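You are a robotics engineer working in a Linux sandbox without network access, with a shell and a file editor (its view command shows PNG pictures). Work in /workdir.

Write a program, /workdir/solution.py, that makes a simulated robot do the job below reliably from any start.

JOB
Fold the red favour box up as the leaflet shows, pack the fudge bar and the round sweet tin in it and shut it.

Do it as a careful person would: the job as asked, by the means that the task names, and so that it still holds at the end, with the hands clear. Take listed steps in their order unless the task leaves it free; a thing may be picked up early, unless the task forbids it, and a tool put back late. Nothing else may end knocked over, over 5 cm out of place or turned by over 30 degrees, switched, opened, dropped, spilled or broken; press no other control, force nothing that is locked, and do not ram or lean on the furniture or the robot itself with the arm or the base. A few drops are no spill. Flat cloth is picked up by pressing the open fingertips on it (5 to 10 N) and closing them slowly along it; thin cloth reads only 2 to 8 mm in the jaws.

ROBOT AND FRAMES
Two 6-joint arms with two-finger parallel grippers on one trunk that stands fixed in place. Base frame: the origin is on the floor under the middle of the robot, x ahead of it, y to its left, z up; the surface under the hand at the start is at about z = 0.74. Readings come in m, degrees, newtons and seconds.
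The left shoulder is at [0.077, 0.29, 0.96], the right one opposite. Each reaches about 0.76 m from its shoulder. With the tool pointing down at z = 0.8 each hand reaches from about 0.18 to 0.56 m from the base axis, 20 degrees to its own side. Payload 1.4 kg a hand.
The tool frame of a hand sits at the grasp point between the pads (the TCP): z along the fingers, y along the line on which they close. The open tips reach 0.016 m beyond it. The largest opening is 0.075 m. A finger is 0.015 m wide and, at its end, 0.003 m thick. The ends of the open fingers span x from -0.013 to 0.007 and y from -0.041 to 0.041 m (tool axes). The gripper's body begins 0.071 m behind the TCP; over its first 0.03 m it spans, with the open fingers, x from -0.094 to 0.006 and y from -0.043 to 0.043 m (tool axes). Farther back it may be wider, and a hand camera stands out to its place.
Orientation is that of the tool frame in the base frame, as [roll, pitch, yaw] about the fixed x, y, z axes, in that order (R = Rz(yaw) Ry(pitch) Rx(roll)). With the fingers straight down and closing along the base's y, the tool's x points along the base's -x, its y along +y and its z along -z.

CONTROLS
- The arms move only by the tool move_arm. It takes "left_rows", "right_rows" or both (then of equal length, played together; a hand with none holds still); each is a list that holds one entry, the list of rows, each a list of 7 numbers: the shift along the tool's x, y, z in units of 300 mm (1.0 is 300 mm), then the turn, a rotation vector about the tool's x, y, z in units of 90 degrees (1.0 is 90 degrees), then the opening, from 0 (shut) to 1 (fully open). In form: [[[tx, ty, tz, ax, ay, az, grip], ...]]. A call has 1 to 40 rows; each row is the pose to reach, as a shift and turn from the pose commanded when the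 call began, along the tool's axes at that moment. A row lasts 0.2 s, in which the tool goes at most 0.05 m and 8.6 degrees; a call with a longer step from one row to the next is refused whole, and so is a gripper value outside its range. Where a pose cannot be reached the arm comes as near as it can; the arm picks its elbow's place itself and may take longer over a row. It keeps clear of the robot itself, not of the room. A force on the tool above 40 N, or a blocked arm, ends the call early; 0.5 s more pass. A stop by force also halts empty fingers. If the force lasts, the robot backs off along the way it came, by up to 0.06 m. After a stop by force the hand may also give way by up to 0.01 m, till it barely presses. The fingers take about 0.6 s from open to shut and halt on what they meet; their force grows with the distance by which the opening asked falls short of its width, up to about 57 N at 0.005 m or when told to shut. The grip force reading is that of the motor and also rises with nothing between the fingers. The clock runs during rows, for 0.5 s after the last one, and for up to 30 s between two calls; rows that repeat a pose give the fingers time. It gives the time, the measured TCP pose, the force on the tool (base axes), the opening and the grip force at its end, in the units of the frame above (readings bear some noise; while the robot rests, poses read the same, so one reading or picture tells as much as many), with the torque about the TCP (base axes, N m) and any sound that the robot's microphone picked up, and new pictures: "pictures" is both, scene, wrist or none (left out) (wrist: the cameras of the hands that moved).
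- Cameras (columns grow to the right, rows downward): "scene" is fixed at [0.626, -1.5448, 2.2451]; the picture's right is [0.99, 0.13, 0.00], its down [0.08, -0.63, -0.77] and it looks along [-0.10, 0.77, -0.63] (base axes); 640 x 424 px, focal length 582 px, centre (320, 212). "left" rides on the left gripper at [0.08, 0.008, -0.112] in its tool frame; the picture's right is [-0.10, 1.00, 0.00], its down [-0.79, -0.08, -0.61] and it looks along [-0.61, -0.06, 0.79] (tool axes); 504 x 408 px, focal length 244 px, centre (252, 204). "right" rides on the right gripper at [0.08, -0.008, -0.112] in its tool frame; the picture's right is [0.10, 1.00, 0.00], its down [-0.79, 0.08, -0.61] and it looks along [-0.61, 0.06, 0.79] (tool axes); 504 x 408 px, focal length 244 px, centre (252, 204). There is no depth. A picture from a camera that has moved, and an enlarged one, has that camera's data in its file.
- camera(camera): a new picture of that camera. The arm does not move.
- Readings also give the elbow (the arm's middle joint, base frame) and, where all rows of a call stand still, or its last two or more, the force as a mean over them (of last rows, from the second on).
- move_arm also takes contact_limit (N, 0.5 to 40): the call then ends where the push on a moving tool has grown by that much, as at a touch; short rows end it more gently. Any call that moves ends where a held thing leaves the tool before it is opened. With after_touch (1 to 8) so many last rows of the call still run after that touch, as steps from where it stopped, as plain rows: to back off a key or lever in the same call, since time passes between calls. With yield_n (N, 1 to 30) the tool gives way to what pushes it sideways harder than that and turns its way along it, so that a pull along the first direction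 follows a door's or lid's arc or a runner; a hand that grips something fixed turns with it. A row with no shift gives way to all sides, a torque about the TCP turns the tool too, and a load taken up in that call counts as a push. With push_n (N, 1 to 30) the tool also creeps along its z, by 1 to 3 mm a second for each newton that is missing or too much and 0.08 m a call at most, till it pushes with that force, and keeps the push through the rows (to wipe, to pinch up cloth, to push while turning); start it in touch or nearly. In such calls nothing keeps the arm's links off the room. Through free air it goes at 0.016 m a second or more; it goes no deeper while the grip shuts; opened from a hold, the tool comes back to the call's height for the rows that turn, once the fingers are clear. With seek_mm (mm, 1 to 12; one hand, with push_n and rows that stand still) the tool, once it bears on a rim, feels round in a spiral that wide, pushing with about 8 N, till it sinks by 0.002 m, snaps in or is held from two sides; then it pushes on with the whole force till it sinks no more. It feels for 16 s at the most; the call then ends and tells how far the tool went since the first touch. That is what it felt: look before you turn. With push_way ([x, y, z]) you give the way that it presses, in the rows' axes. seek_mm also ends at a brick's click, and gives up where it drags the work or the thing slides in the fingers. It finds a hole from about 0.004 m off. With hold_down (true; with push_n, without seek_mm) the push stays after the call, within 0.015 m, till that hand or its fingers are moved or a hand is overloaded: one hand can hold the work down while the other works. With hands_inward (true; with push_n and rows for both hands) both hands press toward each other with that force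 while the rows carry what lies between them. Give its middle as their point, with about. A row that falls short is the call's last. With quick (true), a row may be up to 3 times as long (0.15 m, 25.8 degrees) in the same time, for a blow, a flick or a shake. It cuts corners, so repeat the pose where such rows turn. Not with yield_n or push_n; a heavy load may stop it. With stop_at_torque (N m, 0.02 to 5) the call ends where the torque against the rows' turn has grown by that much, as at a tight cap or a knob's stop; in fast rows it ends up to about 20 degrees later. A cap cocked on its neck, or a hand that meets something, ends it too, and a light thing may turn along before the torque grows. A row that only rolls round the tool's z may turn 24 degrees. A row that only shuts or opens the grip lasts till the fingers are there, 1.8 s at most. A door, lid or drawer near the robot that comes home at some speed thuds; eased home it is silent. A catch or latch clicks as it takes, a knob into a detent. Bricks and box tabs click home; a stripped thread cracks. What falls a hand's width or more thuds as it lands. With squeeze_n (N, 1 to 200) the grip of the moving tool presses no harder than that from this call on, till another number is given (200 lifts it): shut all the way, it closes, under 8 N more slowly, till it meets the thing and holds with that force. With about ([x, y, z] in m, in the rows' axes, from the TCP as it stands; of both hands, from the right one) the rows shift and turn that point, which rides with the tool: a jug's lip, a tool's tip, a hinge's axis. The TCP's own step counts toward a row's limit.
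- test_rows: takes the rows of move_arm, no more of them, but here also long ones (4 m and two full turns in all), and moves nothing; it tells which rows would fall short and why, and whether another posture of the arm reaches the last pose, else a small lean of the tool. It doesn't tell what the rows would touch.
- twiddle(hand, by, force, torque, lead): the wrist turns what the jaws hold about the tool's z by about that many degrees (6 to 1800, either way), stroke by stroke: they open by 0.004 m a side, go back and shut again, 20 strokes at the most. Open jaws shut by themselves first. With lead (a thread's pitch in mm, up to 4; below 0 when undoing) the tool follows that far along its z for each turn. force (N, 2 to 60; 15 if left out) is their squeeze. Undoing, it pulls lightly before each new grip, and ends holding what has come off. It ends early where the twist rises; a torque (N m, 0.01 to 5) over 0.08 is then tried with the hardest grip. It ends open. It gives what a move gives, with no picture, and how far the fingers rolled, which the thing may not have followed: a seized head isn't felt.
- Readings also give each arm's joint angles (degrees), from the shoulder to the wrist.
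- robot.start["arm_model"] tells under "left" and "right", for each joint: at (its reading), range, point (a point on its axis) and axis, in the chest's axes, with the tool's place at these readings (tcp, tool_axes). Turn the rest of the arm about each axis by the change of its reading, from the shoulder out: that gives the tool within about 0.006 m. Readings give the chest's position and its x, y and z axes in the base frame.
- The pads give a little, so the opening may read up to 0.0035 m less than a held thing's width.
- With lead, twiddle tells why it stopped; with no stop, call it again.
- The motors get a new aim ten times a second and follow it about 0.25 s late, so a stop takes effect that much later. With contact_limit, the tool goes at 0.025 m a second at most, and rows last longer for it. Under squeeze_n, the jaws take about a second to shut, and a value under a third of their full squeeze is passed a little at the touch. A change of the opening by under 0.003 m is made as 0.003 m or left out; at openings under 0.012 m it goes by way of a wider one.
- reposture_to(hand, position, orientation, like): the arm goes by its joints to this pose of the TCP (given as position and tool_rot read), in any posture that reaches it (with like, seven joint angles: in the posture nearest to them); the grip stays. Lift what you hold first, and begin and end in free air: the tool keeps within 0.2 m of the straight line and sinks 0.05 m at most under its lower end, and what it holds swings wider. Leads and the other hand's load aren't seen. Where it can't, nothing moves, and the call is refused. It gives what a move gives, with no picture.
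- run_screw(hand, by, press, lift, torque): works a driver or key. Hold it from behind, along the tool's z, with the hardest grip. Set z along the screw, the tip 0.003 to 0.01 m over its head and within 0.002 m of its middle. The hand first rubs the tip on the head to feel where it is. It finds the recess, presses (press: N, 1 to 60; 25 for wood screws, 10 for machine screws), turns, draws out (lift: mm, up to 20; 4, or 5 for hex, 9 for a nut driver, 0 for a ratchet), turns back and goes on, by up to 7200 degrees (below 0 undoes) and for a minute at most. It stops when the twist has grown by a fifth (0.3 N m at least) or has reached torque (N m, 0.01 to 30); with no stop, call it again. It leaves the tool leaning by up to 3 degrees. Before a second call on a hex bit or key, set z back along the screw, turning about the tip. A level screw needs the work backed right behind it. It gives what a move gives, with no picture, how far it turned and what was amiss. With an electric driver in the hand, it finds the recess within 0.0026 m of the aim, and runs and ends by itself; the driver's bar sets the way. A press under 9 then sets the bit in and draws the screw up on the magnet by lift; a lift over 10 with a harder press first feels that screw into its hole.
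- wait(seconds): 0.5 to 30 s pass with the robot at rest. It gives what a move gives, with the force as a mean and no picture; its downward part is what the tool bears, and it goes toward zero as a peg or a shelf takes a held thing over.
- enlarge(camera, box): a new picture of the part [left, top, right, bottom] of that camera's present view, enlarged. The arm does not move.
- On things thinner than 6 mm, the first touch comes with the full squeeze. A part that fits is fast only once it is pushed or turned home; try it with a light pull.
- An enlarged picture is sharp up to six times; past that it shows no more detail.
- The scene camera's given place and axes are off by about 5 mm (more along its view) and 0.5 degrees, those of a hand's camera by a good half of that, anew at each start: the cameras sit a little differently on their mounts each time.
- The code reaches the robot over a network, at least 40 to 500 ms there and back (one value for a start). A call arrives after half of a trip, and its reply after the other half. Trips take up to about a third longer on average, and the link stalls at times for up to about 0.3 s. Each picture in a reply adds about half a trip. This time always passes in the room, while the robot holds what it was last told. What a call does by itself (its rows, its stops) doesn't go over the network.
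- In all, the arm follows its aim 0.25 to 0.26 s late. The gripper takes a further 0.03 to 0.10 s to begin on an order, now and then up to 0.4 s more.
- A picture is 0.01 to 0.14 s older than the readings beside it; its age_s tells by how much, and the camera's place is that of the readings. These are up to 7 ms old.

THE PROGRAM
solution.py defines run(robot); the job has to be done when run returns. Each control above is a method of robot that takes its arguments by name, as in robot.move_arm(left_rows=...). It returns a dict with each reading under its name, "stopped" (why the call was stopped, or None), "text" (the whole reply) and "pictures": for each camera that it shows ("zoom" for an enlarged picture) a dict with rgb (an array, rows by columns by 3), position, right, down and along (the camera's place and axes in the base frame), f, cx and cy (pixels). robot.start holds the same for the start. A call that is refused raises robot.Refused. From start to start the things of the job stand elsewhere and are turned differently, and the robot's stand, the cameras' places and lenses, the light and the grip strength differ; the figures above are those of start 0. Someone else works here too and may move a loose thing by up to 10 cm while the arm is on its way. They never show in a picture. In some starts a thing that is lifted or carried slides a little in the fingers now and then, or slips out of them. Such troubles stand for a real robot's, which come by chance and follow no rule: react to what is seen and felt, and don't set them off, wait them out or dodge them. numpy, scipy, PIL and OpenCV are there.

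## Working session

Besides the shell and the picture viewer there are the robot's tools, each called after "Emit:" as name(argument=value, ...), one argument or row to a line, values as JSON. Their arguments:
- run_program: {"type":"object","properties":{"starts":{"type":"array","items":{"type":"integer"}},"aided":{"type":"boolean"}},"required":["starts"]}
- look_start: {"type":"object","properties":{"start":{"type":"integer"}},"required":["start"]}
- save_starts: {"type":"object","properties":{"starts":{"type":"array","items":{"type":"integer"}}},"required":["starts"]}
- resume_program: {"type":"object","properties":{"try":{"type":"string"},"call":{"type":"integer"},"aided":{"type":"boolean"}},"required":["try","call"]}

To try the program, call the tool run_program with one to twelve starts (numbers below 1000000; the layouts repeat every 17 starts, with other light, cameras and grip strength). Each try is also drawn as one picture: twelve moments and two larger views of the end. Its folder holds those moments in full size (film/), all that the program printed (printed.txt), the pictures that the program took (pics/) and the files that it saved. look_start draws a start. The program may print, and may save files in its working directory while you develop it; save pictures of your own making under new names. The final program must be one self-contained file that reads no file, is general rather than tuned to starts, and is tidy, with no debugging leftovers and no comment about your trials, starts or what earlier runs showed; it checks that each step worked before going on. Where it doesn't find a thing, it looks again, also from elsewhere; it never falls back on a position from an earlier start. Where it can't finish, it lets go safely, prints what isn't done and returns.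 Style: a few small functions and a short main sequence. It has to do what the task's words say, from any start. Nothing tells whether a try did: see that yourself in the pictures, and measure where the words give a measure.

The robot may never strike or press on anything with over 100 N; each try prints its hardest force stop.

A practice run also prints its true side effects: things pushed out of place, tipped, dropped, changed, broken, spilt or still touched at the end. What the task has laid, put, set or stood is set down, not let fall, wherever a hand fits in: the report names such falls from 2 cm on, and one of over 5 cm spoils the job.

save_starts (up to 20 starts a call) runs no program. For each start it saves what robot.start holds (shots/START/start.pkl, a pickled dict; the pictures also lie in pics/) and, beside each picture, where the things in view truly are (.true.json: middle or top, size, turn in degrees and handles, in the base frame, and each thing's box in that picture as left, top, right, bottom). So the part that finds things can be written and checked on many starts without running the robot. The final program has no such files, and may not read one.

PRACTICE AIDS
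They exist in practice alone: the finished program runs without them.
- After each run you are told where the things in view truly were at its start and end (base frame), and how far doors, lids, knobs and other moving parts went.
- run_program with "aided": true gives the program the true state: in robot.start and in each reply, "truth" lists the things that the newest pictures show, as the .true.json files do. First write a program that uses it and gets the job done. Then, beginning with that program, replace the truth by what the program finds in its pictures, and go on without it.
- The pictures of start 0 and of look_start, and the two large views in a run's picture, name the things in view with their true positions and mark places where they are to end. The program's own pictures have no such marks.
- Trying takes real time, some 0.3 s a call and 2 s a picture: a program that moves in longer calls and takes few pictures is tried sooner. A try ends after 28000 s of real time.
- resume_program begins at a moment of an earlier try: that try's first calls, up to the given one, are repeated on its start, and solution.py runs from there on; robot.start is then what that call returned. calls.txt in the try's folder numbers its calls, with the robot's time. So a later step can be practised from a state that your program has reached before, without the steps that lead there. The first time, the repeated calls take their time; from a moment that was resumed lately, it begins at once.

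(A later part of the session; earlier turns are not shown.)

```bash
cd /workdir/dev && cat src/g_folding.py src/h_main.py
```

```text
# ---------------------------------------------------------------- the leaflet's steps

SLANT = unit(np.array([-32.0, 0, -33]))

# Where the arms can do each step: the box's least and greatest x, y and yaw, then places (mm) that the hands need.
PINCH_ZONE = (0.335, 0.04, -88), (0.395, 0.26, -25), (-150, -70, 60)
WALL_ZONE = (0.295, -0.06, -76), (0.355, 0.23, -46), (-225, -55, 100), (-190, 355, 70), (-290, 320, 120)
SIDE_ZONE = (0.345, -0.06, -93), (0.395, 0.21, -87), (290, 0, 25), (-290, 0, 25), (420, 0, 130), (-420, 0, 130)
WING_ZONE = (0.37, 0, -91), (0.39, 0.16, -85), (-330, 60, 190)
TUCK_ZONE = (0.385, 0.165, -88), (0.415, 0.21, -82)
SHUT_ZONE = (0.365, 0, -49), (0.415, 0.13, -42), (0, 200, 120), (20, -220, 40)


def ratchet_front(arm):
    """One finger pins the floor by the front crease; the other drags the wall's rim up as the hand rolls."""
    def pinch(roll, width, jaws, down=0, above=0):
        pad = np.array([0.004, width / 2, TIP])
        hand = pose(mm(-60, -5, 1.4 + above), roll * X) @ hand_at((0, 0, 0), (-sin(15), 0, -cos(15)), X, pad)
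        return Step(arm.rig.hinge("front wall") @ hand, jaws, -down * Z, pad - 0.0075 * Y * (roll < 0))

    approach(arm, pinch(-1.6, JAWS, JAWS, above=50))
    arm.move(pinch(-1.6, JAWS, JAWS, above=6))
    arm.trim()
    arm.move(pinch(-1.6, JAWS, JAWS), pinch(-1.6, JAWS, JAWS, 15))
    arm.move(pinch(-1.6, 0.069, 0.049, 15), squeeze_n=7)
    arm.move(*[pinch(roll, arm.width, 0.049, 20) for roll in (0, 5, 25, 47)], squeeze_n=16)
    arm.move(pinch(47, JAWS, JAWS, 8), pinch(47, JAWS, JAWS), pinch(-1.6, JAWS, JAWS, above=50), squeeze_n=200)
    arm.rig.expect({"front wall": max(15, arm.rig.angle("front wall") + 7)})
    arm.rig.look()


def scoop_front(arm):
    """Get one finger under the lifted front wall and close the jaws on it."""
    def scoop(height, out, jaws, roll=-15):
        hand = pose(mm(0, out, 0), roll * X) @ hand_at(mm(-60, 0, height), (-sin(15), 0, -cos(15)), X)
        return Step(arm.rig.hinge("front wall") @ hand, jaws)

    arm.travel(scoop(60, 31, JAWS, 0))
    arm.move(scoop(8, 31, JAWS, -4))
    arm.rig.expect({"front wall": 35})
    arm.move(scoop(10, 32, 0.045, -8), scoop(31, 0, 0), scoop(33, 0, 0), scoop(40, 0, 0), scoop(40, 0, 0), pace=0.008)
    settle(arm)


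def fold_front_wall(rig):
    arm = rig.left
    if rig.angle("front wall") < 50:
        stand_by(rig.right, 0.36)
        drag(arm, PINCH_ZONE)
        for _ in range(4):
            if rig.angle("front wall") < 19:
                ratchet_front(arm)
        require(rig, "front wall", 16)
        scoop_front(arm)
        bend_front(arm, (82, 3))
    hold(arm)
    carry(arm, WALL_ZONE)
    bend_front(arm, (90, 3), (115, 5), (143, 12))
    rig.call("wait", seconds=2)
    bend_front(arm, (110, 0), (82, 0))
    settle(arm)
    rig.look()


def lift_far_end(rig, far):
    """The open left jaws take the tuck flap between them and, with the floor pinned, turn the back wall to this angle."""
    def fork(angle, give=12, x=-62):
        tuck = rig.panels({"back wall": angle, "lid": give})["tuck flap"]
        return one_finger(apply(tuck, mm(x, 290, 0)), tuck[:3, 2], JAWS, give / 7 * tuck[:3, 2],
                          rig.panels({"back wall": angle + 7, "lid": give}), 35)

    def low(x):
        return one_finger(apply(rig.box, mm(x, 294, 22)), Z, JAWS, 0 * Z, rig.panels(moved=tip), 35)

    start, rest = rig.angle("back wall"), rest_after(far)
    hold(rig.right)
    tip = tipping(rig.right, 28, 17)
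    steps = [*map(fork, np.linspace(start + 12, far, 6)), fork((far + rest) / 2, 2), fork(rest - 8, 0), fork(rest - 8, 0, -125)]
    if start < 15:
        steps = approach(rig.left, low(-110), low(-55), fork(11, 0), *steps)
        slip_under(rig.left, steps[:3], tip)
    else:
        steps = approach(rig.left, fork(start - 7, 0, -120), fork(start - 7, 0), *steps)
        rig.left.move(*steps[:2])
    let_go(rig.right)
    pin(rig.right, *({"back wall": angle, "lid": 12} for angle in (far - 26, far)))
    rig.expect({"back wall": rest, "lid": 0})
    rig.left.move(*steps[2:-3])
    rig.call("wait", seconds=2)
    rig.left.move(*steps[-3:])
    rig.right.move(Step(rig.right.tool))
    rig.look()
    require(rig, "back wall", rest - 12)


def fold_back_wall(rig):
    if rig.angle("back wall") < 15:
        carry(rig.right, WALL_ZONE)
        lift_far_end(rig, 76)
    carry(rig.right, SIDE_ZONE)
    lift_far_end(rig, 128)


def fold_ears(arm, far, least):
    for end, y, front in (("back", 102, 92), ("front", -92, 82)):
        ear = f"{arm.hand} {end} ear"
        if arm.rig.angle(ear) < least + 3:
            hold(arm.other, front)
            sweep(arm, ear, (155 * arm.side, y), far)
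            require(arm.rig, ear, least)


def fold_all_ears(rig):
    carry(rig.right, SIDE_ZONE)
    for arm in rig.arms:
        fold_ears(arm, 148, 64)


def flap(arm, outer, top, inner):
    """The angles of the three creases of a side flap, and of the ears that it pushes in."""
    ears = {f"{arm.hand} {end} ear": 90 for end in ("front", "back") if outer > 70}
    return {f"{arm.hand} outer wall": outer, f"{arm.hand} wall top": top, f"{arm.hand} inner wall": inner} | ears


def raise_flap(arm):
    rig = arm.rig
    hold(arm.other, 75)
    steps = [Step(tips_at(apply(rig.box, mm(x * arm.side, 0, z))), panels=rig.panels(flap(arm, *angles)))
             for x, z, angles in ((268, 14, (0, 0, 0)), (192, 14, (30, 4, 3)), (188, 40, (34, 8, 7)))]
    steps += [pushing(rig, f"{arm.hand} inner wall", (x * arm.side, 0), flap(arm, *angles), push, off)
              for x, angles, push, off in ((200, (42, 6, 5), 1, 0), (203, (60, 7, 6), 1.5, 0), (205, (78, 8, 7), 2, 0),
                                           (205, (96, 10, 8), 2.5, 0), (205, (70, 3, 2), 0, 0), (205, (42, 0, 0), 0, 8))]
    steps = approach(arm, *steps)
    slip_under(arm, steps[:2], tipping(arm.other, 0, 13 if "front wall" in rig.known else 9))
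    rig.expect(flap(arm, 45, 3, 2))
    arm.move(*steps[2:], pace=0.012)
    rig.look()
    require(rig, f"{arm.hand} outer wall", 28)


def prop_walls(rig):
    """Stand the front and the back wall upright, and keep them so with the fingers' slanted edges on their left ears."""
    def bar(angle, push=0, above=0, raised=11):
        """One edge on the back ear, with its wall at this angle, and the other this far up over the front ear."""
        place = apply(inv(rig.box) @ rig.panels({"back wall": angle})["left back ear"], mm(-132, 127.5, 0))
        radial = unit((place - mm(0, 66.5, 0)) * (0, 1, 1))
        force = (push > 0) * np.cross(X, radial) * resistance(rig, "back wall", angle) / 0.068 - push * radial
        hand = pose(place + above * Z, -raised * X) @ hand_at((0, 0, 0), (sin(50), 0, -cos(50)), X, mm(-30, -40.5, -11))
        return Step(rig.box @ hand, JAWS, rig.box[:3, :3] @ force, mm(-30, -37.5, -11))

    arm = rig.left
    hold(rig.right, 91)
    approach(arm, bar(rig.angle("back wall"), above=0.02))
    arm.trim()
    start = rig.angle("back wall")
    arm.move(bar(start, 0, 0.003), bar(start, 10), bar(start / 2 + 46, 12), bar(93, 14), bar(92, 15, raised=0),
             bar(92, raised=0)._replace(force=-30 * Z, point=mm(-30, 0, -11)), pace=0.005)
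    let_go(rig.right)
    rig.expect({"front wall": 89, "back wall": 90})
    rig.look()
    require(rig, "front wall", 83)
    require(rig, "back wall", 83)


def roll_flap(arm):
    """The leading finger rolls the inner wall over the ears while the other backs the outer wall; then the jaws nip both."""
    rig, inner, out = arm.rig, f"{arm.hand} inner wall", arm.side * arm.rig.box[:3, 0]
    now, steps = [rig.angle(crease) for crease in flap(arm, 0, 0, 0)], []
    for x, off, angles, jaws, inward, down, tolerance in (
            (216, 12, now, 0, 0, 0, 70), (214, 0, (58, 10, 8), 0.02, 2, 0, 60), (213, 0, (78, 20, 12), 0.06, 2, 1, 45),
            (212, 0, (91, 50, 12), JAWS, 2, 2, 30), (211, 0, (91, 76, 13), JAWS, 2, 3, 20),
            (212, 0, (91, 95, 25), JAWS, 1, 3, 0), (214, 0, (90, 95, 48), 0.058, 0, 3, 0)):
        panels = rig.panels(flap(arm, *np.maximum(angles, now)))
        place = apply(panels[inner], mm(x * arm.side, 0, -1.4 - off))
        steps.append(one_finger(place, out, jaws, -inward * out - down * Z, panels, tolerance))
    for x, z, angle, jaws, down in ((80, 18, 62, 0.034, 3), (100, 12, 90, 0.01, 0)):
        place = apply(rig.box, mm(x * arm.side, 0, z))
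        steps.append(one_finger(place, out, jaws, -down * Z, rig.panels(flap(arm, 90, 90, angle))))
    steps = approach(arm, *steps)
    nip = steps[-1].pose
    rig.expect(flap(arm, 90, 70, 108))
    arm.move(*steps, Step(nip), Step(nip), pace=0.012)
    nipped = arm.width
    arm.move(Step(nip, 0.04), Step(pose(0.06 * Z) @ nip, 0.04))
    if not 0.006 < nipped < 0.0105:
        raise Failed(f"the {inner} has not gone over the ears")


def seat_tabs(arm):
    """Stroke the double wall down in a light grip, which sinks its tabs, and press its top flat with the slanted edges."""
    rig, box = arm.rig, arm.rig.box
    attitudes = closing_along(box[:3, 0])
    grips = tips_at(apply(box, mm(104.7 * arm.side, -10, 42)), attitudes[attitudes[:, 2, 2] < -cos(40)])
    grip = arm.begin(Step(pose(0.04 * Z) @ grips, 0.04), Step(grips, 0.01, -10 * Z, touching=True, holding=True))[0].pose
    arm.move(Step(grip, 0.03), Step(grip), squeeze_n=7)
    arm.move(Step(grip, 0, -12 * Z), Step(grip, 0, -24 * Z), Step(pose(-0.005 * Z) @ grip, 0, -27 * Z))
    arm.move(Step(arm.tool), Step(arm.tool, 0.03), Step(pose(0.04 * Z) @ grip, 0.03), squeeze_n=200)
    slants, edge = ATTITUDES[:, :3, :3] @ SLANT @ box[:3, :3], mm(-18, 0, 1)
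    attitudes = ATTITUDES[(arm.side * slants[:, 0] > 0.5) & (abs(slants[:, 2] - 0.15) < 0.15)]
    tops = pose(apply(box, mm(101 * arm.side, 0, 68))) @ attitudes @ pose(-edge)
    above, top = approach(arm, Step(pose(0.02 * Z) @ tops), Step(tops, 0, -10 * Z, edge, touching=True, holding=True))
    arm.trim()
    arm.move(top._replace(force=-5 * Z), top, top._replace(force=-22 * Z))
    arm.move(Step(arm.tool), above)


def fold_side(arm):
    """Raise the outer wall on this hand's side, roll the inner wall over the ears and seat its tabs."""
    rig = arm.rig
    first = f"{arm.other.hand} outer wall" not in rig.locked
    if f"{arm.hand} outer wall" not in rig.locked:
        carry(arm.other, SIDE_ZONE)
        if rig.angle(f"{arm.hand} outer wall") < 28:
            fold_ears(arm, *((148, 58) if first else (176, 80)))
            raise_flap(arm)
        if first:
            prop_walls(rig)
        else:
            hold(arm.other)
        rig.clicks = 0
        roll_flap(arm)
        rig.known |= flap(arm, 90, 90, 90) | {"front wall": 90, "back wall": 90}
        rig.bent.clear()
    for _ in range(3):
        seat_tabs(arm)
        if rig.clicks >= 2:
            return
    raise Failed(f"the {arm.hand} tabs have not clicked home")


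def fold_wing(arm):
    rig, wing = arm.rig, f"{arm.hand} lid wing"
    carry(arm.other, WING_ZONE)
    hold(arm.other)
    if rig.angle(wing) < 30:
        twist(arm, wing, (130 * arm.side, 205), 98)
    sweep(arm, wing, (141 * arm.side, 195), 178)
    require(rig, wing, 80)


def fold_tuck(rig):
    carry(rig.left, TUCK_ZONE)
    hold(rig.left)
    twist(rig.right, "tuck flap", (72, 297), 108)
    require(rig, "tuck flap", 40)


def closing_force(rig, place, torque, radial):
    """The force at this place that turns the lid with this torque and also pushes toward its hinge."""
    arm = (apply(inv(rig.box), place) - mm(0, 66.5, 65)) * (0, 1, 1)
    return rig.box[:3, :3] @ (np.cross(X, arm) * torque / (arm @ arm) - radial * unit(arm)) * (radial > 0)


def lower_lid(arm):
    """Bend the lid forward, so that it rests low enough for the jaws to span its tuck flap."""
    rig, at, tuck = arm.rig, (0, 277), arm.rig.angle("tuck flap")
    steps = [pushing(rig, "tuck flap", at, off=15)]
    for lid, give, radial in ((0, 3, 3), (12, 8, 4), (25, 6, 3), (35, 4, 2), (45, 4, 2), (54, 4, 2)):
        step = pushing(rig, "tuck flap", at, {"lid": max(lid, rig.angle("lid")), "tuck flap": tuck + give})
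        steps.append(step._replace(force=closing_force(rig, apply(step.pose[0], TIP * Z), 0.35, radial)))
    steps += [pushing(rig, "tuck flap", at, {"lid": lid}, off=off) for lid, off in ((40, 0), (25, 3), (20, 15))]
    steps = approach(arm, *steps)
    rig.expect({"lid": 28})
    arm.move(*steps, pace=0.012)
    rig.look()
    require(rig, "lid", 15)


def brace(arm):
    """Stand the shut fingers on the table behind the box, with their flank against the top of the back wall."""
    rig, back, fingers = arm.rig, arm.rig.box[:3, 1], BALL_SIDE != 0
    poses = tips_at(-CARD / 2 * Z)
    balls = apply(poses, BALL_CENTRE[fingers]) - np.outer(BALL_RADIUS[fingers], Y)
    flanks = balls[np.arange(len(poses)), (balls[..., 1] + (balls[..., 2] > 0.066)).argmin(1)]
    poses[:, :2, 3] += mm(10, 66) - flanks[:, :2]
    poses = rig.box @ poses[(flanks[:, 2] > 0.04) & (apply(poses, TIP * Z)[:, 1] > 0.076)]
    stand, = arm.plan(Step(poses, 0, -10 * Z, panels=rig.panels(moved=pose(-0.01 * back)), touching=True))
    *near, stand = approach(arm, *(stand._replace(pose=pose(out * back + up * Z) @ stand.pose, force=0 * Z)
                                   for out, up in ((0.02, 0.02), (0.008, 0.006), (0, 0.005), (0, 0))))
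    arm.move(*near)
    arm.trim()
    arm.move(stand, stand._replace(force=-18 * Z))
    return near[0]


def shut_lid(rig):
    """One finger curls the tuck flap in while the other holds the lid's edge; they lead it into the box and press it home."""
    arm, tuck = rig.right, rig.angle("tuck flap")

    def cage(lid, tuck, radial, jaws, slope, off=0):
        panels = rig.panels({"lid": lid, "tuck flap": tuck})
        place = apply(panels["tuck flap"], mm(20, 292.7, -1.4 - off))
        toward = rig.box[:3, :3] @ (0, cos(slope), sin(slope))
        return one_finger(place, toward, jaws, closing_force(rig, place, 0.2, radial), panels)

    def press(lid, tuck, down, jaws, slope, off=0):
        panels = rig.panels({"lid": lid, "tuck flap": tuck})
        toward = rig.box[:3, :3] @ (0, -cos(slope), -sin(slope))
        return one_finger(apply(panels["lid"], mm(20, 224, -1.4 - off)), toward, jaws, -down * Z, panels)

    if rig.angle("lid") < 20:
        lower_lid(arm)
    lid = rig.angle("lid")
    steps = [cage(*row) for row in ((lid, tuck, 0, 0.05, 35, 15), (lid, tuck, 1, 0.05, 35), (38, tuck + 8, 2, 0.05, 25),
                                    (41, 85, 6, 0.05, 25), (43, 105, 7, 0.042, 25), (45, 126, 8, 0.03, 25),
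                                    (58, 126, 8, 0.032, 31), (73, 118, 8, 0.038, 37))]
    steps += [press(*row) for row in ((75, 101, 3, 0.045, 22), (78, 98, 3, 0.055, 5), (90, 90, 5, 0.06, 0),
                                      (90, 90, 14, 0.06, 0), (90, 90, 0, 0.06, 0), (90, 90, 0, 0.06, 0, 40))]
    steps = approach(arm, *steps)
    arm.move(*steps[:3], pace=0.008)
    rig.expect({"lid": 38, "tuck flap": tuck + 8})
    clear = brace(rig.left)
    arm.move(*steps[3:5], pace=0.008)
    arm.trim()
    rig.expect({"lid": 90, "tuck flap": 90})
    arm.move(*steps[5:12], pace=0.008)
    arm.move(*steps[12:])
    rig.left.move(Step(rig.left.tool), clear)



# ---------------------------------------------------------------- packing

def in_box(rig, name):
    return (abs(apply(inv(rig.box), rig.room.things[name][:3, 3])[:2]) < mm(66, 34)).all()


def plan_packing(arm, name):
    """Steps to hover over a thing, grip it, hover over the box and set it down there, beside the other thing."""
    rig, (_, width, height) = arm.rig, SIZES[name]
    other, = (apply(inv(rig.box), rig.room.things[good][:3, 3]) for good in GOODS if good != name)
    grips = closing_along(Y)[closing_along(Y)[:, 2, 2] < -cos(45)]
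    picks, puts = ((0,), (75, 90, 105, 255, 270, 285)) if name == "fudge bar" else (range(0, 180, 20), range(0, 360, 15))
    picks, puts, grips = map(np.array, zip(*product(picks, puts, tips_at((0.005 - height) * Z, grips[::2]))))
    picks = rig.room.things[name] @ spin(Z, picks) @ grips
    puts = rig.box @ pose((-0.036 * np.sign(other[0]), 0.002, CARD / 2 + height)) @ spin(Z, puts) @ grips
    return arm.plan(*(Step(pose(above * Z) @ poses, jaws, holding=True) for poses, above, jaws in (
        (picks, 0.055, JAWS), (picks, 0, JAWS), (puts, 0.085, width + 0.012), (puts, 0, width + 0.012))))


def pick_up(arm, name):
    """Take a thing in a light grip, and return the steps that set it down in the box."""
    rig = arm.rig
    locate(rig, name)
    planned = rig.room.things[name]
    above, grip, *setting = plan_packing(arm, name)
    arm.travel(above)
    rig.sight(name, planned[:3, 3], 0.06)
    moved = inv(planned) @ rig.room.things[name]
    if norm(moved[:3, 3]) > 0.02 or abs(moved[0, 1]) > sin(10):
        raise Failed(f"the {name} has moved")
    grip = planned @ pose(moved[:3, 3], ((turn_of(moved)[2] + 90) % 180 - 90) * Z) @ inv(planned) @ grip.pose
    for height in (0.025, 0):
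        arm.move(Step(pose(height * Z) @ grip, JAWS))
        arm.trim()
    arm.move(*[Step(grip)] * 4, squeeze_n=SQUEEZE[name])
    arm.load = name
    arm.move(Step(pose(0.04 * Z) @ grip))
    return setting


def pack(arm, name):
    rig = arm.rig
    let_go(arm.other)
    stand_by(arm.other)
    if not in_box(rig, name):
        rig.look()
        over, down = pick_up(arm, name)
        over, down = approach(arm, over._replace(jaws=0), down)
        arm.move(over, Step(pose(0.012 * Z) @ down.pose))
        arm.trim()
        arm.move(Step(down.pose, 0, -2 * Z), pace=0.004)
        arm.load = None
        rig.room.things[name] = pose(apply(down.pose, TIP * Z) + (SIZES[name][2] - 0.005) * Z)
        arm.move(down, down, over._replace(jaws=down.jaws), squeeze_n=200)
    locate(rig, name)
    if not in_box(rig, name):
        raise Failed(f"the {name} is not in the box")


# ---------------------------------------------------------------- the job

def clear_hands(rig):
    """Let go of everything and take both hands away from the box."""
    for arm in sorted(rig.arms, key=lambda arm: arm.has_box):
        with suppress(Failed):
            let_go(arm)
        with suppress(Failed):
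            arm.move(Step(arm.tool, min(arm.width + 0.015, JAWS)), squeeze_n=200)
            stand_by(arm)


def attempt(rig, step, *arguments):
    """Do a step; where it fails, stand back, look at the box anew and try again."""
    for tries_left in (3, 2, 1, 0):
        try:
            return step(*arguments)
        except Failed as trouble:
            if not tries_left:
                raise
            print(f"Trying again: {trouble}.")
            clear_hands(rig)
            rig.bent = set(CREASES) - rig.known.keys()
            with suppress(Failed):
                rig.look()


def run(robot):
    rig = Rig(robot)
    left, right = rig.arms
    steps = [(survey, rig), (fold_front_wall, rig), (fold_back_wall, rig), (fold_all_ears, rig),
             (fold_side, right), (fold_side, left), (fold_wing, left), (fold_wing, right), (fold_tuck, rig),
             (carry, left, SHUT_ZONE), *((pack, right, name) for name in GOODS), (shut_lid, rig)]
    try:
        while steps:
            attempt(rig, *steps[0])
            del steps[0]
        print("The box is folded, packed and shut.")
    except Failed as trouble:
        print(f"Stopped, as {trouble}. Not done:", ", ".join(step.__name__.replace("_", " ") for step, *_ in steps))
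    clear_hands(rig)
```

```bash
cd /workdir/dev && cat src/d_room.py; cat exp.py harness.py go.py; cat two logs last.sh py ed.py
```

```text
# ---------------------------------------------------------------- seeing the table and the goods

SIZES = {"board": mm(140, 220, 9), "fudge bar": mm(90, 44, 19), "sweet tin": mm(54, 54, 20)}
GOODS = ("fudge bar", "sweet tin")
SQUEEZE = {"fudge bar": 5, "sweet tin": 7}
SIDE_SHADE = {"board": 1, "fudge bar": 0.5, "sweet tin": -0.7}
LEAST_FIT = {"board": 0.9, "fudge bar": 0.92, "sweet tin": 1.45}
CORNERS = np.array([(1, 1), (-1, 1), (-1, -1), (1, -1)]) / 2
LABEL = 0.46 * np.array([(cos(angle), sin(angle)) for angle in range(0, 360, 10)])


def level_grid(centre, reach, cell):
    steps = np.arange(-reach, reach, cell)
    return centre + np.stack(np.meshgrid(steps, steps, [0], indexing="ij"), -1)[:, :, 0]


TRUNK = np.array([[(-0.2, -0.49, 0.79), (0.165, 0.49, 0.865)], [(-0.2, -0.38, 0.865), (0.11, 0.38, 0.94)]])
CELL = 0.005
PLAN = level_grid((0.55, 0, TABLE), 0.85, CELL)


def cell_of(points):
    return tuple(np.moveaxis(((points - PLAN[0, 0]) / CELL + 0.5).clip(0, len(PLAN) - 1).astype(int), -1, 0)[:2])


def rectify(view, eye, image, grid):
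    """The image's values at these points of the room; NaN where the view does not show them."""
    points = apply(inv(eye), grid)
    values = sample(image, view.project(points))
    values[~view.shows(points)] = np.nan
    return values


def log_colours(view, blur):
    return np.log(cv2.GaussianBlur(np.float32(view.rgb), (0, 0), blur) + 20)


def slopes(image):
    """An image's gradients, with all clear edges about equally strong."""
    slope = np.nan_to_num(np.gradient(image))
    return slope / (norm(slope, axis=0) + 0.02)


def bright_rims(image):
    """A map that is positive on the bright side of edges and negative on their dark side."""
    return -sum(np.gradient(slope, axis=axis) for axis, slope in enumerate(slopes(image)))


def best_outline(name, rims, grid, sides=(0, 0), printed=0):
    """How well a thing fits maps of bright rims and of print at best, and the pose of its top there."""
    cell, fits = grid[1, 0, 0] - grid[0, 0, 0], []
    half = int(SIZES[name].max() / cell) + 5

    def sum_within(corners, image):
        outline = cv2.convexHull(np.int32(16 * (corners[:, ::-1] / cell + half)))
        return cv2.filter2D(image, -1, cv2.fillConvexPoly(np.zeros((2 * half + 1,) * 2), outline, 1, shift=4))

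    for yaw in range(0, 180, 180 if name == "sweet tin" else 2):
        top = (LABEL if name == "sweet tin" else CORNERS) * SIZES[name][:2] @ spin(Z, -yaw)[:2, :2]
        length, area = cv2.arcLength(np.float32(top / cell), True), cv2.contourArea(np.float32(top / cell))
        score = (sum_within(top, (1 - SIDE_SHADE[name]) * rims / length + printed / area)
                 + sum_within(np.r_[top, top + sides], SIDE_SHADE[name] * rims / length))
        fits.append((score.max(), pose(grid.reshape(-1, 3)[score.argmax()], yaw * Z)))
    return max(fits, key=lambda fit: fit[0])


class Room:
    """A plan of the table: where it is bare, where something pale stands on it or by it, and where the loose things lie."""

    def __init__(self):
        self.votes, self.things = np.zeros((5, *PLAN.shape[:2]), np.float32), {}
        self.to_edge = self.to_tall = self.lean = np.ones(PLAN.shape[:2])

    def add(self, view, eye, box):
        """Count what a picture shows at each cell. The bare table is the smooth region round the flat blank."""
        rgb = log_colours(view, 1.5)
        smooth = (norm(np.gradient(rgb, axis=(0, 1)), axis=0).max(2) < 0.012) & ~view.red & np.isinf(view.cover)
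        regions = ndimage.label(ndimage.binary_opening(smooth, iterations=2))[0]
        round_blank = apply(inv(eye) @ box, 1.1 * np.concatenate([points[cut] for points, _, cut in RIMS.values()]))
        counts = np.bincount(regions[view.index(view.project(round_blank))], minlength=regions.max() + 1)
        bare = (counts[regions] > 8) & (regions > 0)
        if bare.any():
            tint = rgb - np.median(rgb[bare], 0)
            pale = (np.ptp(tint, axis=2) < 0.25) & (tint.mean(2) > -0.3)
            maps = np.ones_like(bare), ndimage.binary_dilation(bare, iterations=4), pale, view.red
            self.votes[:4] += np.nan_to_num([rectify(view, eye, image, PLAN) for image in maps])
            self.votes[4] += bright_rims(rectify(view, eye, rgb[..., 1] - rgb[..., 2], PLAN + SIZES["board"] * Z))

    def survey(self, panels):
        """Draw the plan from the pictures that have been counted. Of the tall things, the leaflet has red on it and leans back."""
        seen, bare, pale, red, rims = self.votes
        blank = np.min([beside(name, apply(inv(T), PLAN)) for name, T in panels.items()], 0) < 0.015
        bare = blank | ndimage.binary_closing(blank | (bare > 0.3 * seen), iterations=3)
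        score, self.things["board"] = best_outline("board", rims / (seen + 1), PLAN + SIZES["board"] * Z)
        if score < 0.25:
            raise Failed("the board with the goods is not to be seen")
        board = self.gap_to("board", PLAN) < 0.03
        patches = ndimage.label(ndimage.binary_opening(~bare & ~board & (pale > 0.5 * seen) & (PLAN[..., 0] > 0.28)))[0]
        tall = (patches > 0) & (np.bincount(patches.ravel())[patches] * CELL**2 > 0.012)
        self.to_edge, self.to_tall = (CELL * (ndimage.distance_transform_edt(free) - ndimage.distance_transform_edt(~free))
                                      for free in (bare | board, ~tall))
        self.lean = 0.48 * (CELL * ndimage.distance_transform_edt(bare | board | (red <= 0.15 * seen)) < self.to_tall + 0.13)

    def gap_to(self, name, points):
        outside = abs(apply(inv(self.things[name]), points) + SIZES[name] * Z / 2) - SIZES[name] / 2
        return norm(outside.clip(0), axis=-1) + outside[..., :2].max(-1).clip(max=0) * (outside[..., 2] < 0)

    def locate(self, name, view, eye, centre, reach):
        """Find a thing within reach of this place, on the board or beside it."""
        grid, camera = level_grid(centre, reach, 0.0015), eye[:3, 3]
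        sides = SIZES[name][2] * (camera - centre)[:2] / (camera[2] - TABLE)
        colours = rectify(view, eye, log_colours(view, 0.8), grid)
        colours[self.to_edge[cell_of(grid)] < -0.02] = np.nan
        for other in self.things.keys() - {name, "board"}:
            colours[self.gap_to(other, grid) < 0.005] = np.nan
        red, green, blue = np.moveaxis(colours, 2, 0)
        shade, printed = (green - blue, 0.6) if name == "board" else (blue, norm(slopes(red), axis=0))
        score, top = best_outline(name, bright_rims(shade), grid, sides, printed)
        if score < LEAST_FIT[name]:
            raise Failed(f"the {name} is not to be seen")
        on_board = name != "board" and self.gap_to("board", np.r_[top[:2, 3], TABLE + 0.001]) < 0
        level = TABLE + on_board * SIZES["board"][2] + SIZES[name][2]
        top[:3, 3] += (top[:3, 3] - camera) * (level - top[2, 3]) / (top[2, 3] - camera[2])
        self.things[name] = top

    def gap(self, points):
        """How far these points are from what is on the table and from the robot's trunk."""
        return np.min([self.to_tall[cell_of(points)] + self.lean[cell_of(points)] * (points[..., 2] - TABLE),
                       *(self.gap_to(name, points) for name in self.things),
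                       *(norm(points - points.clip(*block), axis=-1) for block in TRUNK)], 0)


def stages(rig):
    L,R=rig.arms
    S=dict(sur=(survey,rig),front=(fold_front_wall,rig),back=(fold_back_wall,rig),ears=(fold_all_ears,rig),sr=(fold_side,R),sl=(fold_side,L),wl=(fold_wing,L),wr=(fold_wing,R),tuck=(fold_tuck,rig),toD=(carry,L,SHUT_ZONE),fudge=(pack,R,GOODS[0]),tin=(pack,R,GOODS[1]),shut=(shut_lid,rig),end=(clear_hands,rig))
    K=list(S)
    for name in (K[K.index(TODO[0].split('-')[0]):K.index(TODO[0].split('-')[1])+1] if '-' in TODO[0] else TODO):
        step=S.get(name) or (globals()['st_'+name],rig)
        attempt(rig,*step) if RETRY else step[0](*step[1:])
        mark(rig,name)
RETRY=0
def st_tip(rig):
    carry(rig.left,((.29,.15,-45),(.295,.155,-44)));hold(rig.right)
    for a in(70,60,52,45,60,82): bend_front(rig.right,(a,3));rig.call('camera',camera='scene');show(rig.right,a)

# ================= dev harness
import builtins,pickle,base64,zlib,traceback,time,sys,copy
from PIL import Image
np.set_printoptions(precision=1,suppress=True,linewidth=200)
_log=open('log.txt','w');DEV=dict(n=0,T={},k=0);CHEAT=0;FILM=SPLIT=()
def print(*a): builtins.print(*a,file=_log,flush=True)
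def LOCAL(rig): return type(rig.robot).__name__=='Sim'
def abbr(n): return ''.join(w[0] for w in n.split())
def I(v): return ' '.join(str(int(round(x))) for x in v)
def caller(skip=('approach','begin','<genexpr>','watch','_look','_plan','_move')):
    f=sys._getframe(2)
    while f.f_code.co_name in skip: f=f.f_back
    return f.f_code.co_name
_call=Rig.call
def _logged(rig,control,**kw):
    r=_call(rig,control,**kw);DEV['n']+=1
    for x in r.get('truth',[]): DEV['T'][x['name'].replace('red favour box ','')]=dict(x,n=DEV['n'])
    for l in r.get('text','').split('\n'):
        if l and not l.startswith(('clock','left_','right_','chest')) and not any(k in l for k in('joints allow','as was asked','its own','taken','stops so far')): print('!NOTE',DEV['n'],re.sub(r'; the commanded.*|\(the readings are.*|out of reach, approached as far as the arm can: row \d+|the force on the tool passed its limit','',l)[:150])
    if r.get('stopped') and LOCAL(rig): print('!STOP',r['stopped'])
    return r
Rig.call=_logged
def tbox():
    b=DEV['T']['red favour box'];return pose(b['centre'],b['yaw']*Z)
def tang(c): return DEV['T'].get(c,{}).get('now',0)
def tstr(every=False):
    if 'red favour box' not in DEV['T']: return ''
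    b=DEV['T']['red favour box'];old=DEV.setdefault('old',{});o=f"[{b['centre'][0]*1000:.0f} {b['centre'][1]*1000:.0f} {b['yaw']:.0f}"+(f" z{b['centre'][2]*1000-741.4:.0f} t{b.get('tilt')}]" if b.get('tilt') else ']')
    if not every and o==old.get('box'): o=''
    else: old['box']=o
    for c in CREASES:
        if abs(tang(c)-(0 if every else old.get(c,0)))>1.9: o+=f" {abbr(c)}:{tang(c):.0f}";old[c]=tang(c)
    return o
def estr(rig): return '('+I(rig.tracker.state[[0,1,5]]*(1000,1000,1))+') '+' '.join(f"{abbr(c)}:{rig.angle(c):.0f}" for c in CREASES if c not in rig.known)
def show(arm,tag='',pt=TIP*Z):
    rig=arm.rig;B=inv(rig.box);t=''
    if LOCAL(rig): t=' '.join(f"{a}/{abbr(b) if b in PANELS else b}={f:.0f}" for (a,b),f in rig.robot.touch.items() if f>.5 and a[0]==arm.hand[0].upper() and not(b=='front wall' and f>45));rig.robot.touch.clear()
    print('.',DEV['n'],tag,arm.hand[0],I(apply(B@arm.tool,pt)*1000),'e',I((apply(B@arm.tool,pt)-apply(B@arm.goal,pt))*1000),'F',I(B[:3,:3]@rig.readings[arm.hand+'_ft_force']),f"w{arm.width*1000:.1f}",tstr(),t)
def save(im,name=None):
    DEV['k']+=1;Image.fromarray(im).save(f"{name or 'z'}{DEV['k']}.png")
EYE=(.15,.55,.3)
def zoom(rig,at=(0,.03,.06),half=.2):
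    if LOCAL(rig): save(rig.robot.view(apply(rig.box,np.add(at,EYE)),apply(rig.box,at),150*norm(EYE)/half))
_m=Arm.move
def _move(arm,*steps,**k):
    for part in [[s] for s in steps] if caller() in SPLIT else [steps]:
        try: _m(arm,*part,**k)
        finally:
            show(arm,caller()[-9:]+(' <'+I(-10*part[0].pose[:3,2]@arm.rig.box[:3,:3])+'|'+I(10*part[0].pose[:3,0]@arm.rig.box[:3,:3])+'>' if caller() in SPLIT else ''),part[-1].point)
            if caller() in FILM: zoom(arm.rig)
Arm.move=_move
_p=Arm.plan
def _plan(arm,*steps):
    S=_p(arm,*steps);c=[arm.strain(s)[1][:,0] for s in S]
    if np.max(c)>15: print('?' if np.max(c)<100 else '!','plan',caller(),arm.hand[0],*[f'{i}:'+''.join(f'{n}{v:.0f}' for n,v in zip('jch',r) if v>15) for i,r in enumerate(c) if r.max()>15])
    return S
Arm.plan=_plan
def digest(rgb): return zlib.crc32(np.ascontiguousarray(rgb[::7,::7]).tobytes())
_V=View.__init__
def _view(v,camera,picture,arms):
    _V(v,camera,picture,arms);DEV.setdefault('views',[]).append((camera,{k:digest(x) if k=='rgb' else x for k,x in picture.items()},arms))
View.__init__=_view
def freeze(rig):
    return dict(dev=DEV,arms=[{k:v for k,v in a.__dict__.items() if k!='rig'} for a in rig.arms],tracker=rig.tracker.__dict__,room=dict(things=rig.room.things,lean=np.float16(rig.room.lean),to_edge=np.float16(rig.room.to_edge.clip(-.05,.1)),to_tall=np.float16(rig.room.to_tall.clip(-.1,.2))),
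            rig={k:v for k,v in rig.__dict__.items() if k not in('robot','readings','left','right','arms','tracker','room')},readings={k:v for k,v in rig.readings.items() if k not in('pictures','truth','arm_model')})
_l=Rig.look;_f=Tracker.fit
def _fit(t,*a):
    r=_f(t,*a);DEV['fit']=r[2],r[3];return r
Tracker.fit=_fit
def _look(rig,*a,**k):
    st=freeze(rig);st.pop('room');st=copy.deepcopy(st);t=rig.tracker;err=views=None
    try: views=_l(rig,*a,**k)
    except Failed as e: err=e
    st.update(views=DEV.pop('views'),T=DEV['T'],after=t.state,caller=caller());pickle.dump(st,open(f"look{DEV['n']:04d}.pkl",'wb'))
    q=' '.join(f'{b}/{a}' for a,b in zip(*DEV['fit']))
    if 'red favour box' not in DEV['T']: print('!' if err else '+',DEV['n'],'look',caller(),q,estr(rig))
    else:
        true=np.r_[tbox()[:2,3],turn_of(tbox())[2]];d=t.state[[0,1,5]]-true
        if caller()=='look_round': DEV['off']=d*(1,1,0)
        d=(d-DEV['off'])*(1000,1000,1);bad=[c for c in CREASES if abs(rig.angle(c)-tang(c))>5 and DEV['T'].get(c,{}).get('n',0)>DEV['n']-3 and rig.known.get(c)!=90]
        wrong=err or bad or (abs(d)>(4,4,2)).any()
        print('!' if wrong else '+',DEV['n'],'look',caller(),q,'LOST'*bool(err),'d',I(d),*[f"{abbr(c)}:{rig.angle(c):.0f}/{tang(c):.0f}" for c in CREASES if c in bad or c in st['rig']['bent']])
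        if CHEAT and wrong:
            views=views or [];t.__dict__.update(st['tracker']);t.state[[0,1,5]]=true+DEV['off'];rig.bent=set();err=None
            for c in CREASES:
                if c not in rig.known: t.state[slot(c)]=tang(c)
    if err: raise err
    return views
Rig.look=_look
def mark(rig,name):
    pickle.dump(freeze(rig),open(f'mark_{name}.pkl','wb'));print('MARK',name,DEV['n'],f"t={rig.readings['clock']:.0f}",tstr(True) or estr(rig))
    if LOCAL(rig): pickle.dump(rig.robot,open(f'sim_{name}.pkl','wb'))
def restore(robot,st):
    rig=Rig.__new__(Rig);rig.__dict__.update(st['rig']);rig.robot=robot;rig.readings=st['readings'];DEV.update(st['dev']);DEV['k']=0
    rig.tracker=Tracker.__new__(Tracker);rig.tracker.__dict__.update(st['tracker']);rig.room=Room();rig.room.__dict__.update(st.get('room',{}))
    rig.left,rig.right=rig.arms=Arm.__new__(Arm),Arm.__new__(Arm)
    for a,d in zip(rig.arms,st['arms']): a.__dict__.update(d);a.rig=rig
    return rig
def run(robot):
    if RESUME:
        marks=pickle.loads(zlib.decompress(base64.b64decode(RESUME)))
        rig=restore(robot,min(marks,key=lambda m:sum(norm(np.subtract(m['readings'][k],robot.start[k])) for k in('left_position','right_position'))))
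    else:
        rig=Rig(robot)
        for x in robot.start.get('truth',[]): DEV['T'][x['name'].replace('red favour box ','')]=x
    try: stages(rig)
    except Exception: print('!',(lambda t:t.strip().split(chr(10))[-1] if "Failed:" in t else t[-700:])(traceback.format_exc(-3)));show(rig.left);show(rig.right);zoom(rig)
_follow=Arm.follow
def _checked(arm,rows,**o):
    q=np.array([r[0] for r in rows]);m=np.minimum(q-LOWEST,HIGHEST-q).min(0)
    if m.min()<0: print('!LIMIT',arm.hand,m)
    return _follow(arm,rows,**o)
Arm.follow=_checked
_sight=Rig.sight;_survey=Room.survey
def _sighted(rig,name,centre,reach):
    x=lambda:DEV['T'].get({'sweet tin':'round sweet tin'}.get(name,name))
    if LOCAL(rig):
        rig.call('wait',seconds=.5)
        if x(): rig.room.things[name]=pose(np.add(x()['centre'],SIZES[name]*Z/2)+DEV['off'],x()['yaw']*Z*(name=='fudge bar'))
        return
    o='MISSED'
    try:
        _sight(rig,name,centre,reach);T=rig.room.things[name];o=I(T[:3,3]*1000)
        if x(): o='d '+I((T[:3,3]-SIZES[name]*Z/2-x()['centre']-DEV['off'])*1000)+f" {(turn_of(T)[2]-x()['yaw']+90)%180-90:.0f}"*(name=='fudge bar')
    finally:
        print('!' if o=='MISSED' else '+',DEV['n'],'sight',name[:5],f"{DEV['score']:.2f}",o)
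        pickle.dump(dict(freeze(rig),views=DEV.pop('views'),T=DEV['T'],after=rig.tracker.state,args=(name,centre,reach)),open(f"sight{DEV['n']:04d}.pkl",'wb'))
Rig.sight=_sighted
_best=best_outline
def best_outline(*a):
    r=_best(*a);DEV['score']=r[0]
    return r
def _surveyed(room,panels):
    if not LOCAL(sys._getframe(1).f_locals['rig']): return _survey(room,panels)
    room.__dict__.update(pickle.load(open('/workdir/dev/rooms.pkl','rb'))[START%17])
Room.survey=_surveyed
"""go.py real|local START[,START] stage,stage [from=mark[@rundir]] [set=code] [k=v sim options]"""
import sys,os,glob,zlib,base64,pickle,re,time
os.environ['OPENBLAS_NUM_THREADS']='1'
sys.path.insert(0,'/workdir/dev')
mode,starts,todo=sys.argv[1],sys.argv[2].split(','),sys.argv[3].split(',');opt=dict(a.split('=',1) for a in sys.argv[4:]);start=int(starts[0])
frm=opt.pop('from',None);cols=int(opt.pop('cols',4));exp=opt.pop('exp','exp.py');show=opt.pop('v','.?!M');wd=opt.pop('wd',f'/tmp/loc{start}');res=''
if frm:
    M=[]
    for s in starts:
        if mode=='local': f=f'{wd}/mark_{frm}.pkl'
        else: f=sorted(glob.glob(f"/workdir/runs/{frm.split('@')[1] if '@' in frm else ''}*_start{s}/mark_{frm.split('@')[0]}.pkl"))[-1]
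        M.append(pickle.load(open(f,'rb')))
        if mode=='real': print('resume try',f.split('/')[-2],'call',M[-1]['dev']['n'])
    res=base64.b64encode(zlib.compress(pickle.dumps(M))).decode()
src=''.join(open(f).read() for f in sorted(glob.glob('/workdir/dev/src/*.py')))+open('/workdir/dev/harness.py').read()+open('/workdir/dev/'+exp).read()+f'\nSTART={start}\nTODO={todo!r}\nRESUME={res!r}\n'+opt.pop('set','')+'\n'
if mode=='real': open('/workdir/solution.py','w').write(src);sys.exit()
import sim,util
os.makedirs(wd,exist_ok=True);os.chdir(wd)
for f in glob.glob('*.png')+glob.glob('look*'): os.remove(f)
open('prog.py','w').write(src);t0=time.time()
robot=pickle.load(open(f'sim_{frm}.pkl','rb')) if frm else sim.Sim(start,**{k:eval(v) for k,v in opt.items()})
G={};exec(compile(src,wd+'/prog.py','exec'),G);G['run'](robot)
print(''.join(l for l in open('log.txt') if (l[0] in show or l[0] not in '.+?!M') and not re.match(r'\. \d+ (end_front|let_go)',l)),f'real {time.time()-t0:.0f}s')
f=sorted(glob.glob('z*.png'),key=lambda s:int(re.findall(r'\d+',s)[0]))
if f: util.montage(f,cols,'/workdir/pics/z.png')
#!/bin/bash
# two A B args... : run the replica on two starts
cd /workdir/dev; a=$1; b=$2; shift 2
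for s in $a $b; do timeout 570 python3 go.py local $s "$@" > /tmp/o$s 2>&1 & done; wait
for s in $a $b; do echo "== $s"; grep -B${B:-0} -v '^\. ' /tmp/o$s | grep -v '^--' | cut -c1-170; done
#!/bin/bash
# logs RUN : notable lines of each start's log
for d in /workdir/runs/$1*; do echo "== ${d##*/}"; grep -B${B:-0} -v -E "^[${X:-.+}] " $d/log.txt | grep -v '^--' | cut -c1-${W:-150}; done
#!/bin/bash
# print last run's output and make a montage of its z*.png
d=$(ls -d /workdir/runs/* | sort -V | tail -1); echo $d
[ -z "$Q" ] && cut -c1-${W:-260} $d/log.txt
cd /workdir/dev; python3 -c "
from util import *
import re
f=sorted(glob.glob('$d/z*.png'),key=lambda s:[int(x) for x in re.findall(r'\d+',os.path.basename(s))])
if f: montage(f,${1:-3},'/workdir/pics/z.png',${2:-1})
"
#!/bin/bash
cd /workdir/dev; PYTHONPATH=/workdir/dev:$PYTHONPATH exec python3 "$@"
"""edit helpers: fn(file,text) replaces/adds top-level defs or methods by name; sub(file,a,b)"""
import re,glob
def path(f): return glob.glob(f'/workdir/dev/src/{f}_*.py')[0] if len(f)==1 else '/workdir/dev/'+f
def sub(f,a,b):
    s=open(path(f)).read();assert s.count(a)==1,(s.count(a),a);open(path(f),'w').write(s.replace(a,b))
def span(s,name,ind):
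    m=re.search(rf'^{ind}(def|class) {name}\b',s,re.M);assert m,name
    e=re.compile(rf'\n+(?=^ {{0,{len(ind)}}}[^\s]|\Z)',re.M).search(s,m.end());return m.start(),e.start()
def fn(f,text,name=None):
    text=text.strip('\n');ind,_,nm=re.match(r'( *)(def|class) (\w+)',text).groups();s=open(path(f)).read();i,j=span(s,name or nm,ind);open(path(f),'w').write(s[:i]+text+s[j:])
def rm(f,name,ind=''):
    s=open(path(f)).read();i,j=span(s,name,ind);open(path(f),'w').write(s[:i]+s[j:].lstrip('\n'))
def show(f,*names):
    s=open(path(f)).read()
    for n in names:
        ind=re.search(rf'^( *)(def|class) {n}\b',s,re.M)[1];i,j=span(s,n,ind);print(s[i:j])
```

```bash
cd /workdir/dev && ./two 0 5 sur-back
```

```text
== 0
MARK sur 45 t=50 [265 124 -60]
!STOP force [-15.   1.  37.]
! Failed: the left hand was stopped on its way
 real 19s
== 5
? plan stand_by l 0:j56
? plan stand_by l 0:j52
MARK sur 45 t=57 [261 248 -32]
? plan drag l 0:h18 1:h18
!STOP force [-13.  10.  42.]
! Failed: the left hand was stopped on its way
 real 33s
```

```bash
cd /workdir/dev && tail -n 8 /tmp/loc0/log.txt | cut -c1-200; tail -n 6 /tmp/loc5/log.txt | cut -c1-200; grep -h drag /workdir/runs/053*/log.txt | head -20
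```

```text
+ 40 look look_round 152/155 124/130 17/17  d 0 0 0
MARK sur 45 t=50 [265 124 -60]
+ 50 look drag 143/147 27/29 96/98  d 0 0 0
!STOP force [-15.   1.  37.]
. 51 drag l 16 72 4 e 0 0 0 F 0 0 3 w75.0 [297 120 -60] Lf-/f=18 Lf+/bw=40
! Failed: the left hand was stopped on its way
. 51  l 16 72 4 e 0 0 0 F 0 0 3 w75.0  
. 51  r 365 -167 238 e 0 0 0 F 0 0 0 w75.0  
+ 91 look drag 122/127 29/30 77/78  d 1 1 0
!STOP force [-13.  10.  42.]
. 92 drag l -4 41 1 e 0 0 0 F -4 1 10 w74.9  Lf-/bw=46 Lf+/f=2
! Failed: the left hand was stopped on its way
. 92  l -4 41 1 e 0 0 0 F -4 1 10 w74.9  
. 92  r 239 -286 240 e 0 1 0 F 0 0 0 w75.0  
+ 50 look drag 136/147 63/72 89/105  d 0 0 0
. 51 drag l 26 101 61 e 0 1 -1 F 1 0 -2 w0.0 [303 128 -59] 
+ 54 look drag 143/154 72/82 111/134  d -1 1 -1
+ 58 look drag 144/155 63/72 104/127  d -1 0 -1
. 59 drag l 9 60 61 e 0 1 -1 F 1 0 -2 w0.0 [309 128 -59] 
+ 62 look drag 144/150 72/79 115/136  d -1 0 0
+ 52 look drag 195/198 64/73 142/156  d 0 0 0
. 53 drag l -11 3 61 e 0 0 -1 F -1 -1 -2 w0.0 [423 228 -76] 
+ 56 look drag 211/212 72/80 132/141  d 0 1 0
+ 60 look drag 195/198 64/73 133/142  d 0 1 0
. 61 drag l -5 28 61 e -1 1 0 F 0 0 -2 w0.0 [420 228 -76] 
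+ 64 look drag 204/206 75/82 132/138  d 0 1 0
+ 68 look drag 195/199 65/73 128/137  d 0 0 0
. 69 drag l -3 32 61 e 0 1 0 F 0 0 -1 w0.0 [418 228 -76] 
+ 72 look drag 201/204 74/81 128/136  d 0 0 0
+ 52 look drag 111/141 73/92 96/110  d 0 0 0
. 53 drag l 64 -3 61 e 0 1 0 F 0 -1 -1 w0.0 [277 200 -31] 
+ 56 look drag 113/143 81/93 108/119  d 1 -1 -1
+ 60 look drag 113/143 80/96 104/114  d 0 0 0
. 61 drag l 17 36 62 e 1 1 0 F 0 0 -2 w0.0 [280 194 -31] 
```

```bash
cd /workdir/dev && grep -n "beam\|trunk\|0.84\|\.88" sim.py | head; wc sim.py; cat pl.py pc.py base.py
```

```text
81:<asset>{''.join(A)}</asset><worldbody><geom name="table#" type="plane" pos="0 0 {TABLE}" size="2 2 1" friction=".4"/>{bx('world',(-.03,0,.88),(.16,.47,.04),(30,30,30),'item','beam')}{blank}{arms}{items}</worldbody>
  193   755 16253 sim.py
from ld import *
import types,time
R=pickle.load(open('rooms.pkl','rb'));I=[];PL={}
def px(p): return np.int32(((np.array([.95,.65])-p[...,:2])/.004)[...,::-1])
for s in R:
    st=pickle.load(open(looks(f'051_start{s}')[7],'rb'));r=Rig.__new__(Rig);r.tracker=Tracker({});r.tracker.state=st['after'].copy();r.known={};r.bent=set();r.room=room=Room();room.__dict__.update(R[s])
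    for n,tn in zip(GOODS,('fudge bar','round sweet tin')): x=st['T'][tn];room.things[n]=pose(np.add(x['centre'],SIZES[n]*Z/2),x['yaw']*Z)
    G=np.stack(np.meshgrid(.95-.004*np.arange(220),.65-.004*np.arange(290),[TABLE+.005],indexing='ij'),-1)[:,:,0]
    im=np.uint8(np.stack([200*(room.to_tall[cell_of(G)]<0),70*(room.to_edge[cell_of(G)]>0),255*(room.gap_to('board',G)<0)],-1)).copy();o=f'{s} {r.tracker.state[SLIDE]*(100,100,1)}'
    yaw=r.tracker.state[5];t0=time.time()
    F={c:90 for c in CREASES if 'lid' not in c and 'tuck' not in c}
    for z,ang,col in((PINCH_ZONE,{},(255,255,255)),(WALL_ZONE,{'front wall':82},(255,255,0)),(SIDE_ZONE,{'back wall':58},(0,255,255)),(WING_ZONE,F,0),(TUCK_ZONE,F,0),(SHUT_ZONE,F,(255,120,255))):
        r.expect(ang);p=free_place(r,*z);W=way_to(r,p);w=min([1]+[room.gap(apply(B@inv(r.box)@T,RIMS[n][0])).min() for B in W for n,T in r.panels().items()]);r.expect_box(on_table(*p));PL.setdefault(s,[]).append(p);P=r.panels();g=min(room.gap(apply(T,RIMS[n][0])).min() for n,T in P.items())
        o+=' | '+' '.join(f'{v:.0f}' for v in r.tracker.state[SLIDE]*(100,100,1))+f' g{g*1000:.0f}'*bool(g<.02)+f' w{w*1000:.0f}'*bool(w<.012)+''.join(f' h{v*1000:.0f}' for h in z[2:] for v in room.gap(apply(r.box,mm(h))) if v<.02)
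        if col:
            for n,T in P.items(): cv2.polylines(im,[px(apply(T,PANELS[n].outline))],1,col)
    print(o,round(time.time()-t0));I.append(im)
grid(I,4)
pickle.dump(PL,open('/tmp/pl.pkl','wb'))
import bw,dry
from bw import *
PL=pickle.load(open('/tmp/pl.pkl','rb'))
def f1(p): r=ra(p);ratchet_front(r.left);scoop_front(r.left)
def f2(p): r=ra(p);scoop_front(r.left);LOG.clear();bend_front(r.left,(90,3),(115,5),(143,12))
def b1(p): r=ra(p,fw=80);lift_far_end(r,76)
def b2(p): r=ra(p,fw=80,bw=32);lift_far_end(r,128)
for s in map(int,sys.argv[1:]):
    bw.ROOM=room_of(s);print(s,end=' ')
    for f,k in((f1,0),(f2,1),(b1,1),(b2,2)):
        c=cost(f,PL[s][k]);print(f.__name__,*[f'{i}{n[:4]}:'+''.join(f'{k}{v:.0f}' for k,v in zip('jch',c) if v>20) for i,(n,c,q) in enumerate(LOG) if c.max()>20],end=' | ')
    print()
import os;os.environ['OPENBLAS_NUM_THREADS']='1'
import glob,util,pickle,sys
for _f in sorted(glob.glob('/workdir/dev/src/*.py')): exec(compile(open(_f).read(),_f,'exec'))
np.set_printoptions(precision=1,suppress=True,linewidth=200)
LAY=[(*b['centre'][:2],b['yaw']) for s in range(17) for b in [util.truth(s)['red favour box']]]
def boxpose(x,y,yaw): return pose((x,y,TABLE+CARD/2),yaw*Z)
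def margin(hand,T,w=0):
    q=joints_for(hand,T);b=hull(link_poses(hand,q),w)
    return min((q-LOWEST).min(),(HIGHEST-q).min()),(norm(b-b.clip(*BEAM),axis=1)-BALL_RADIUS).min()
```

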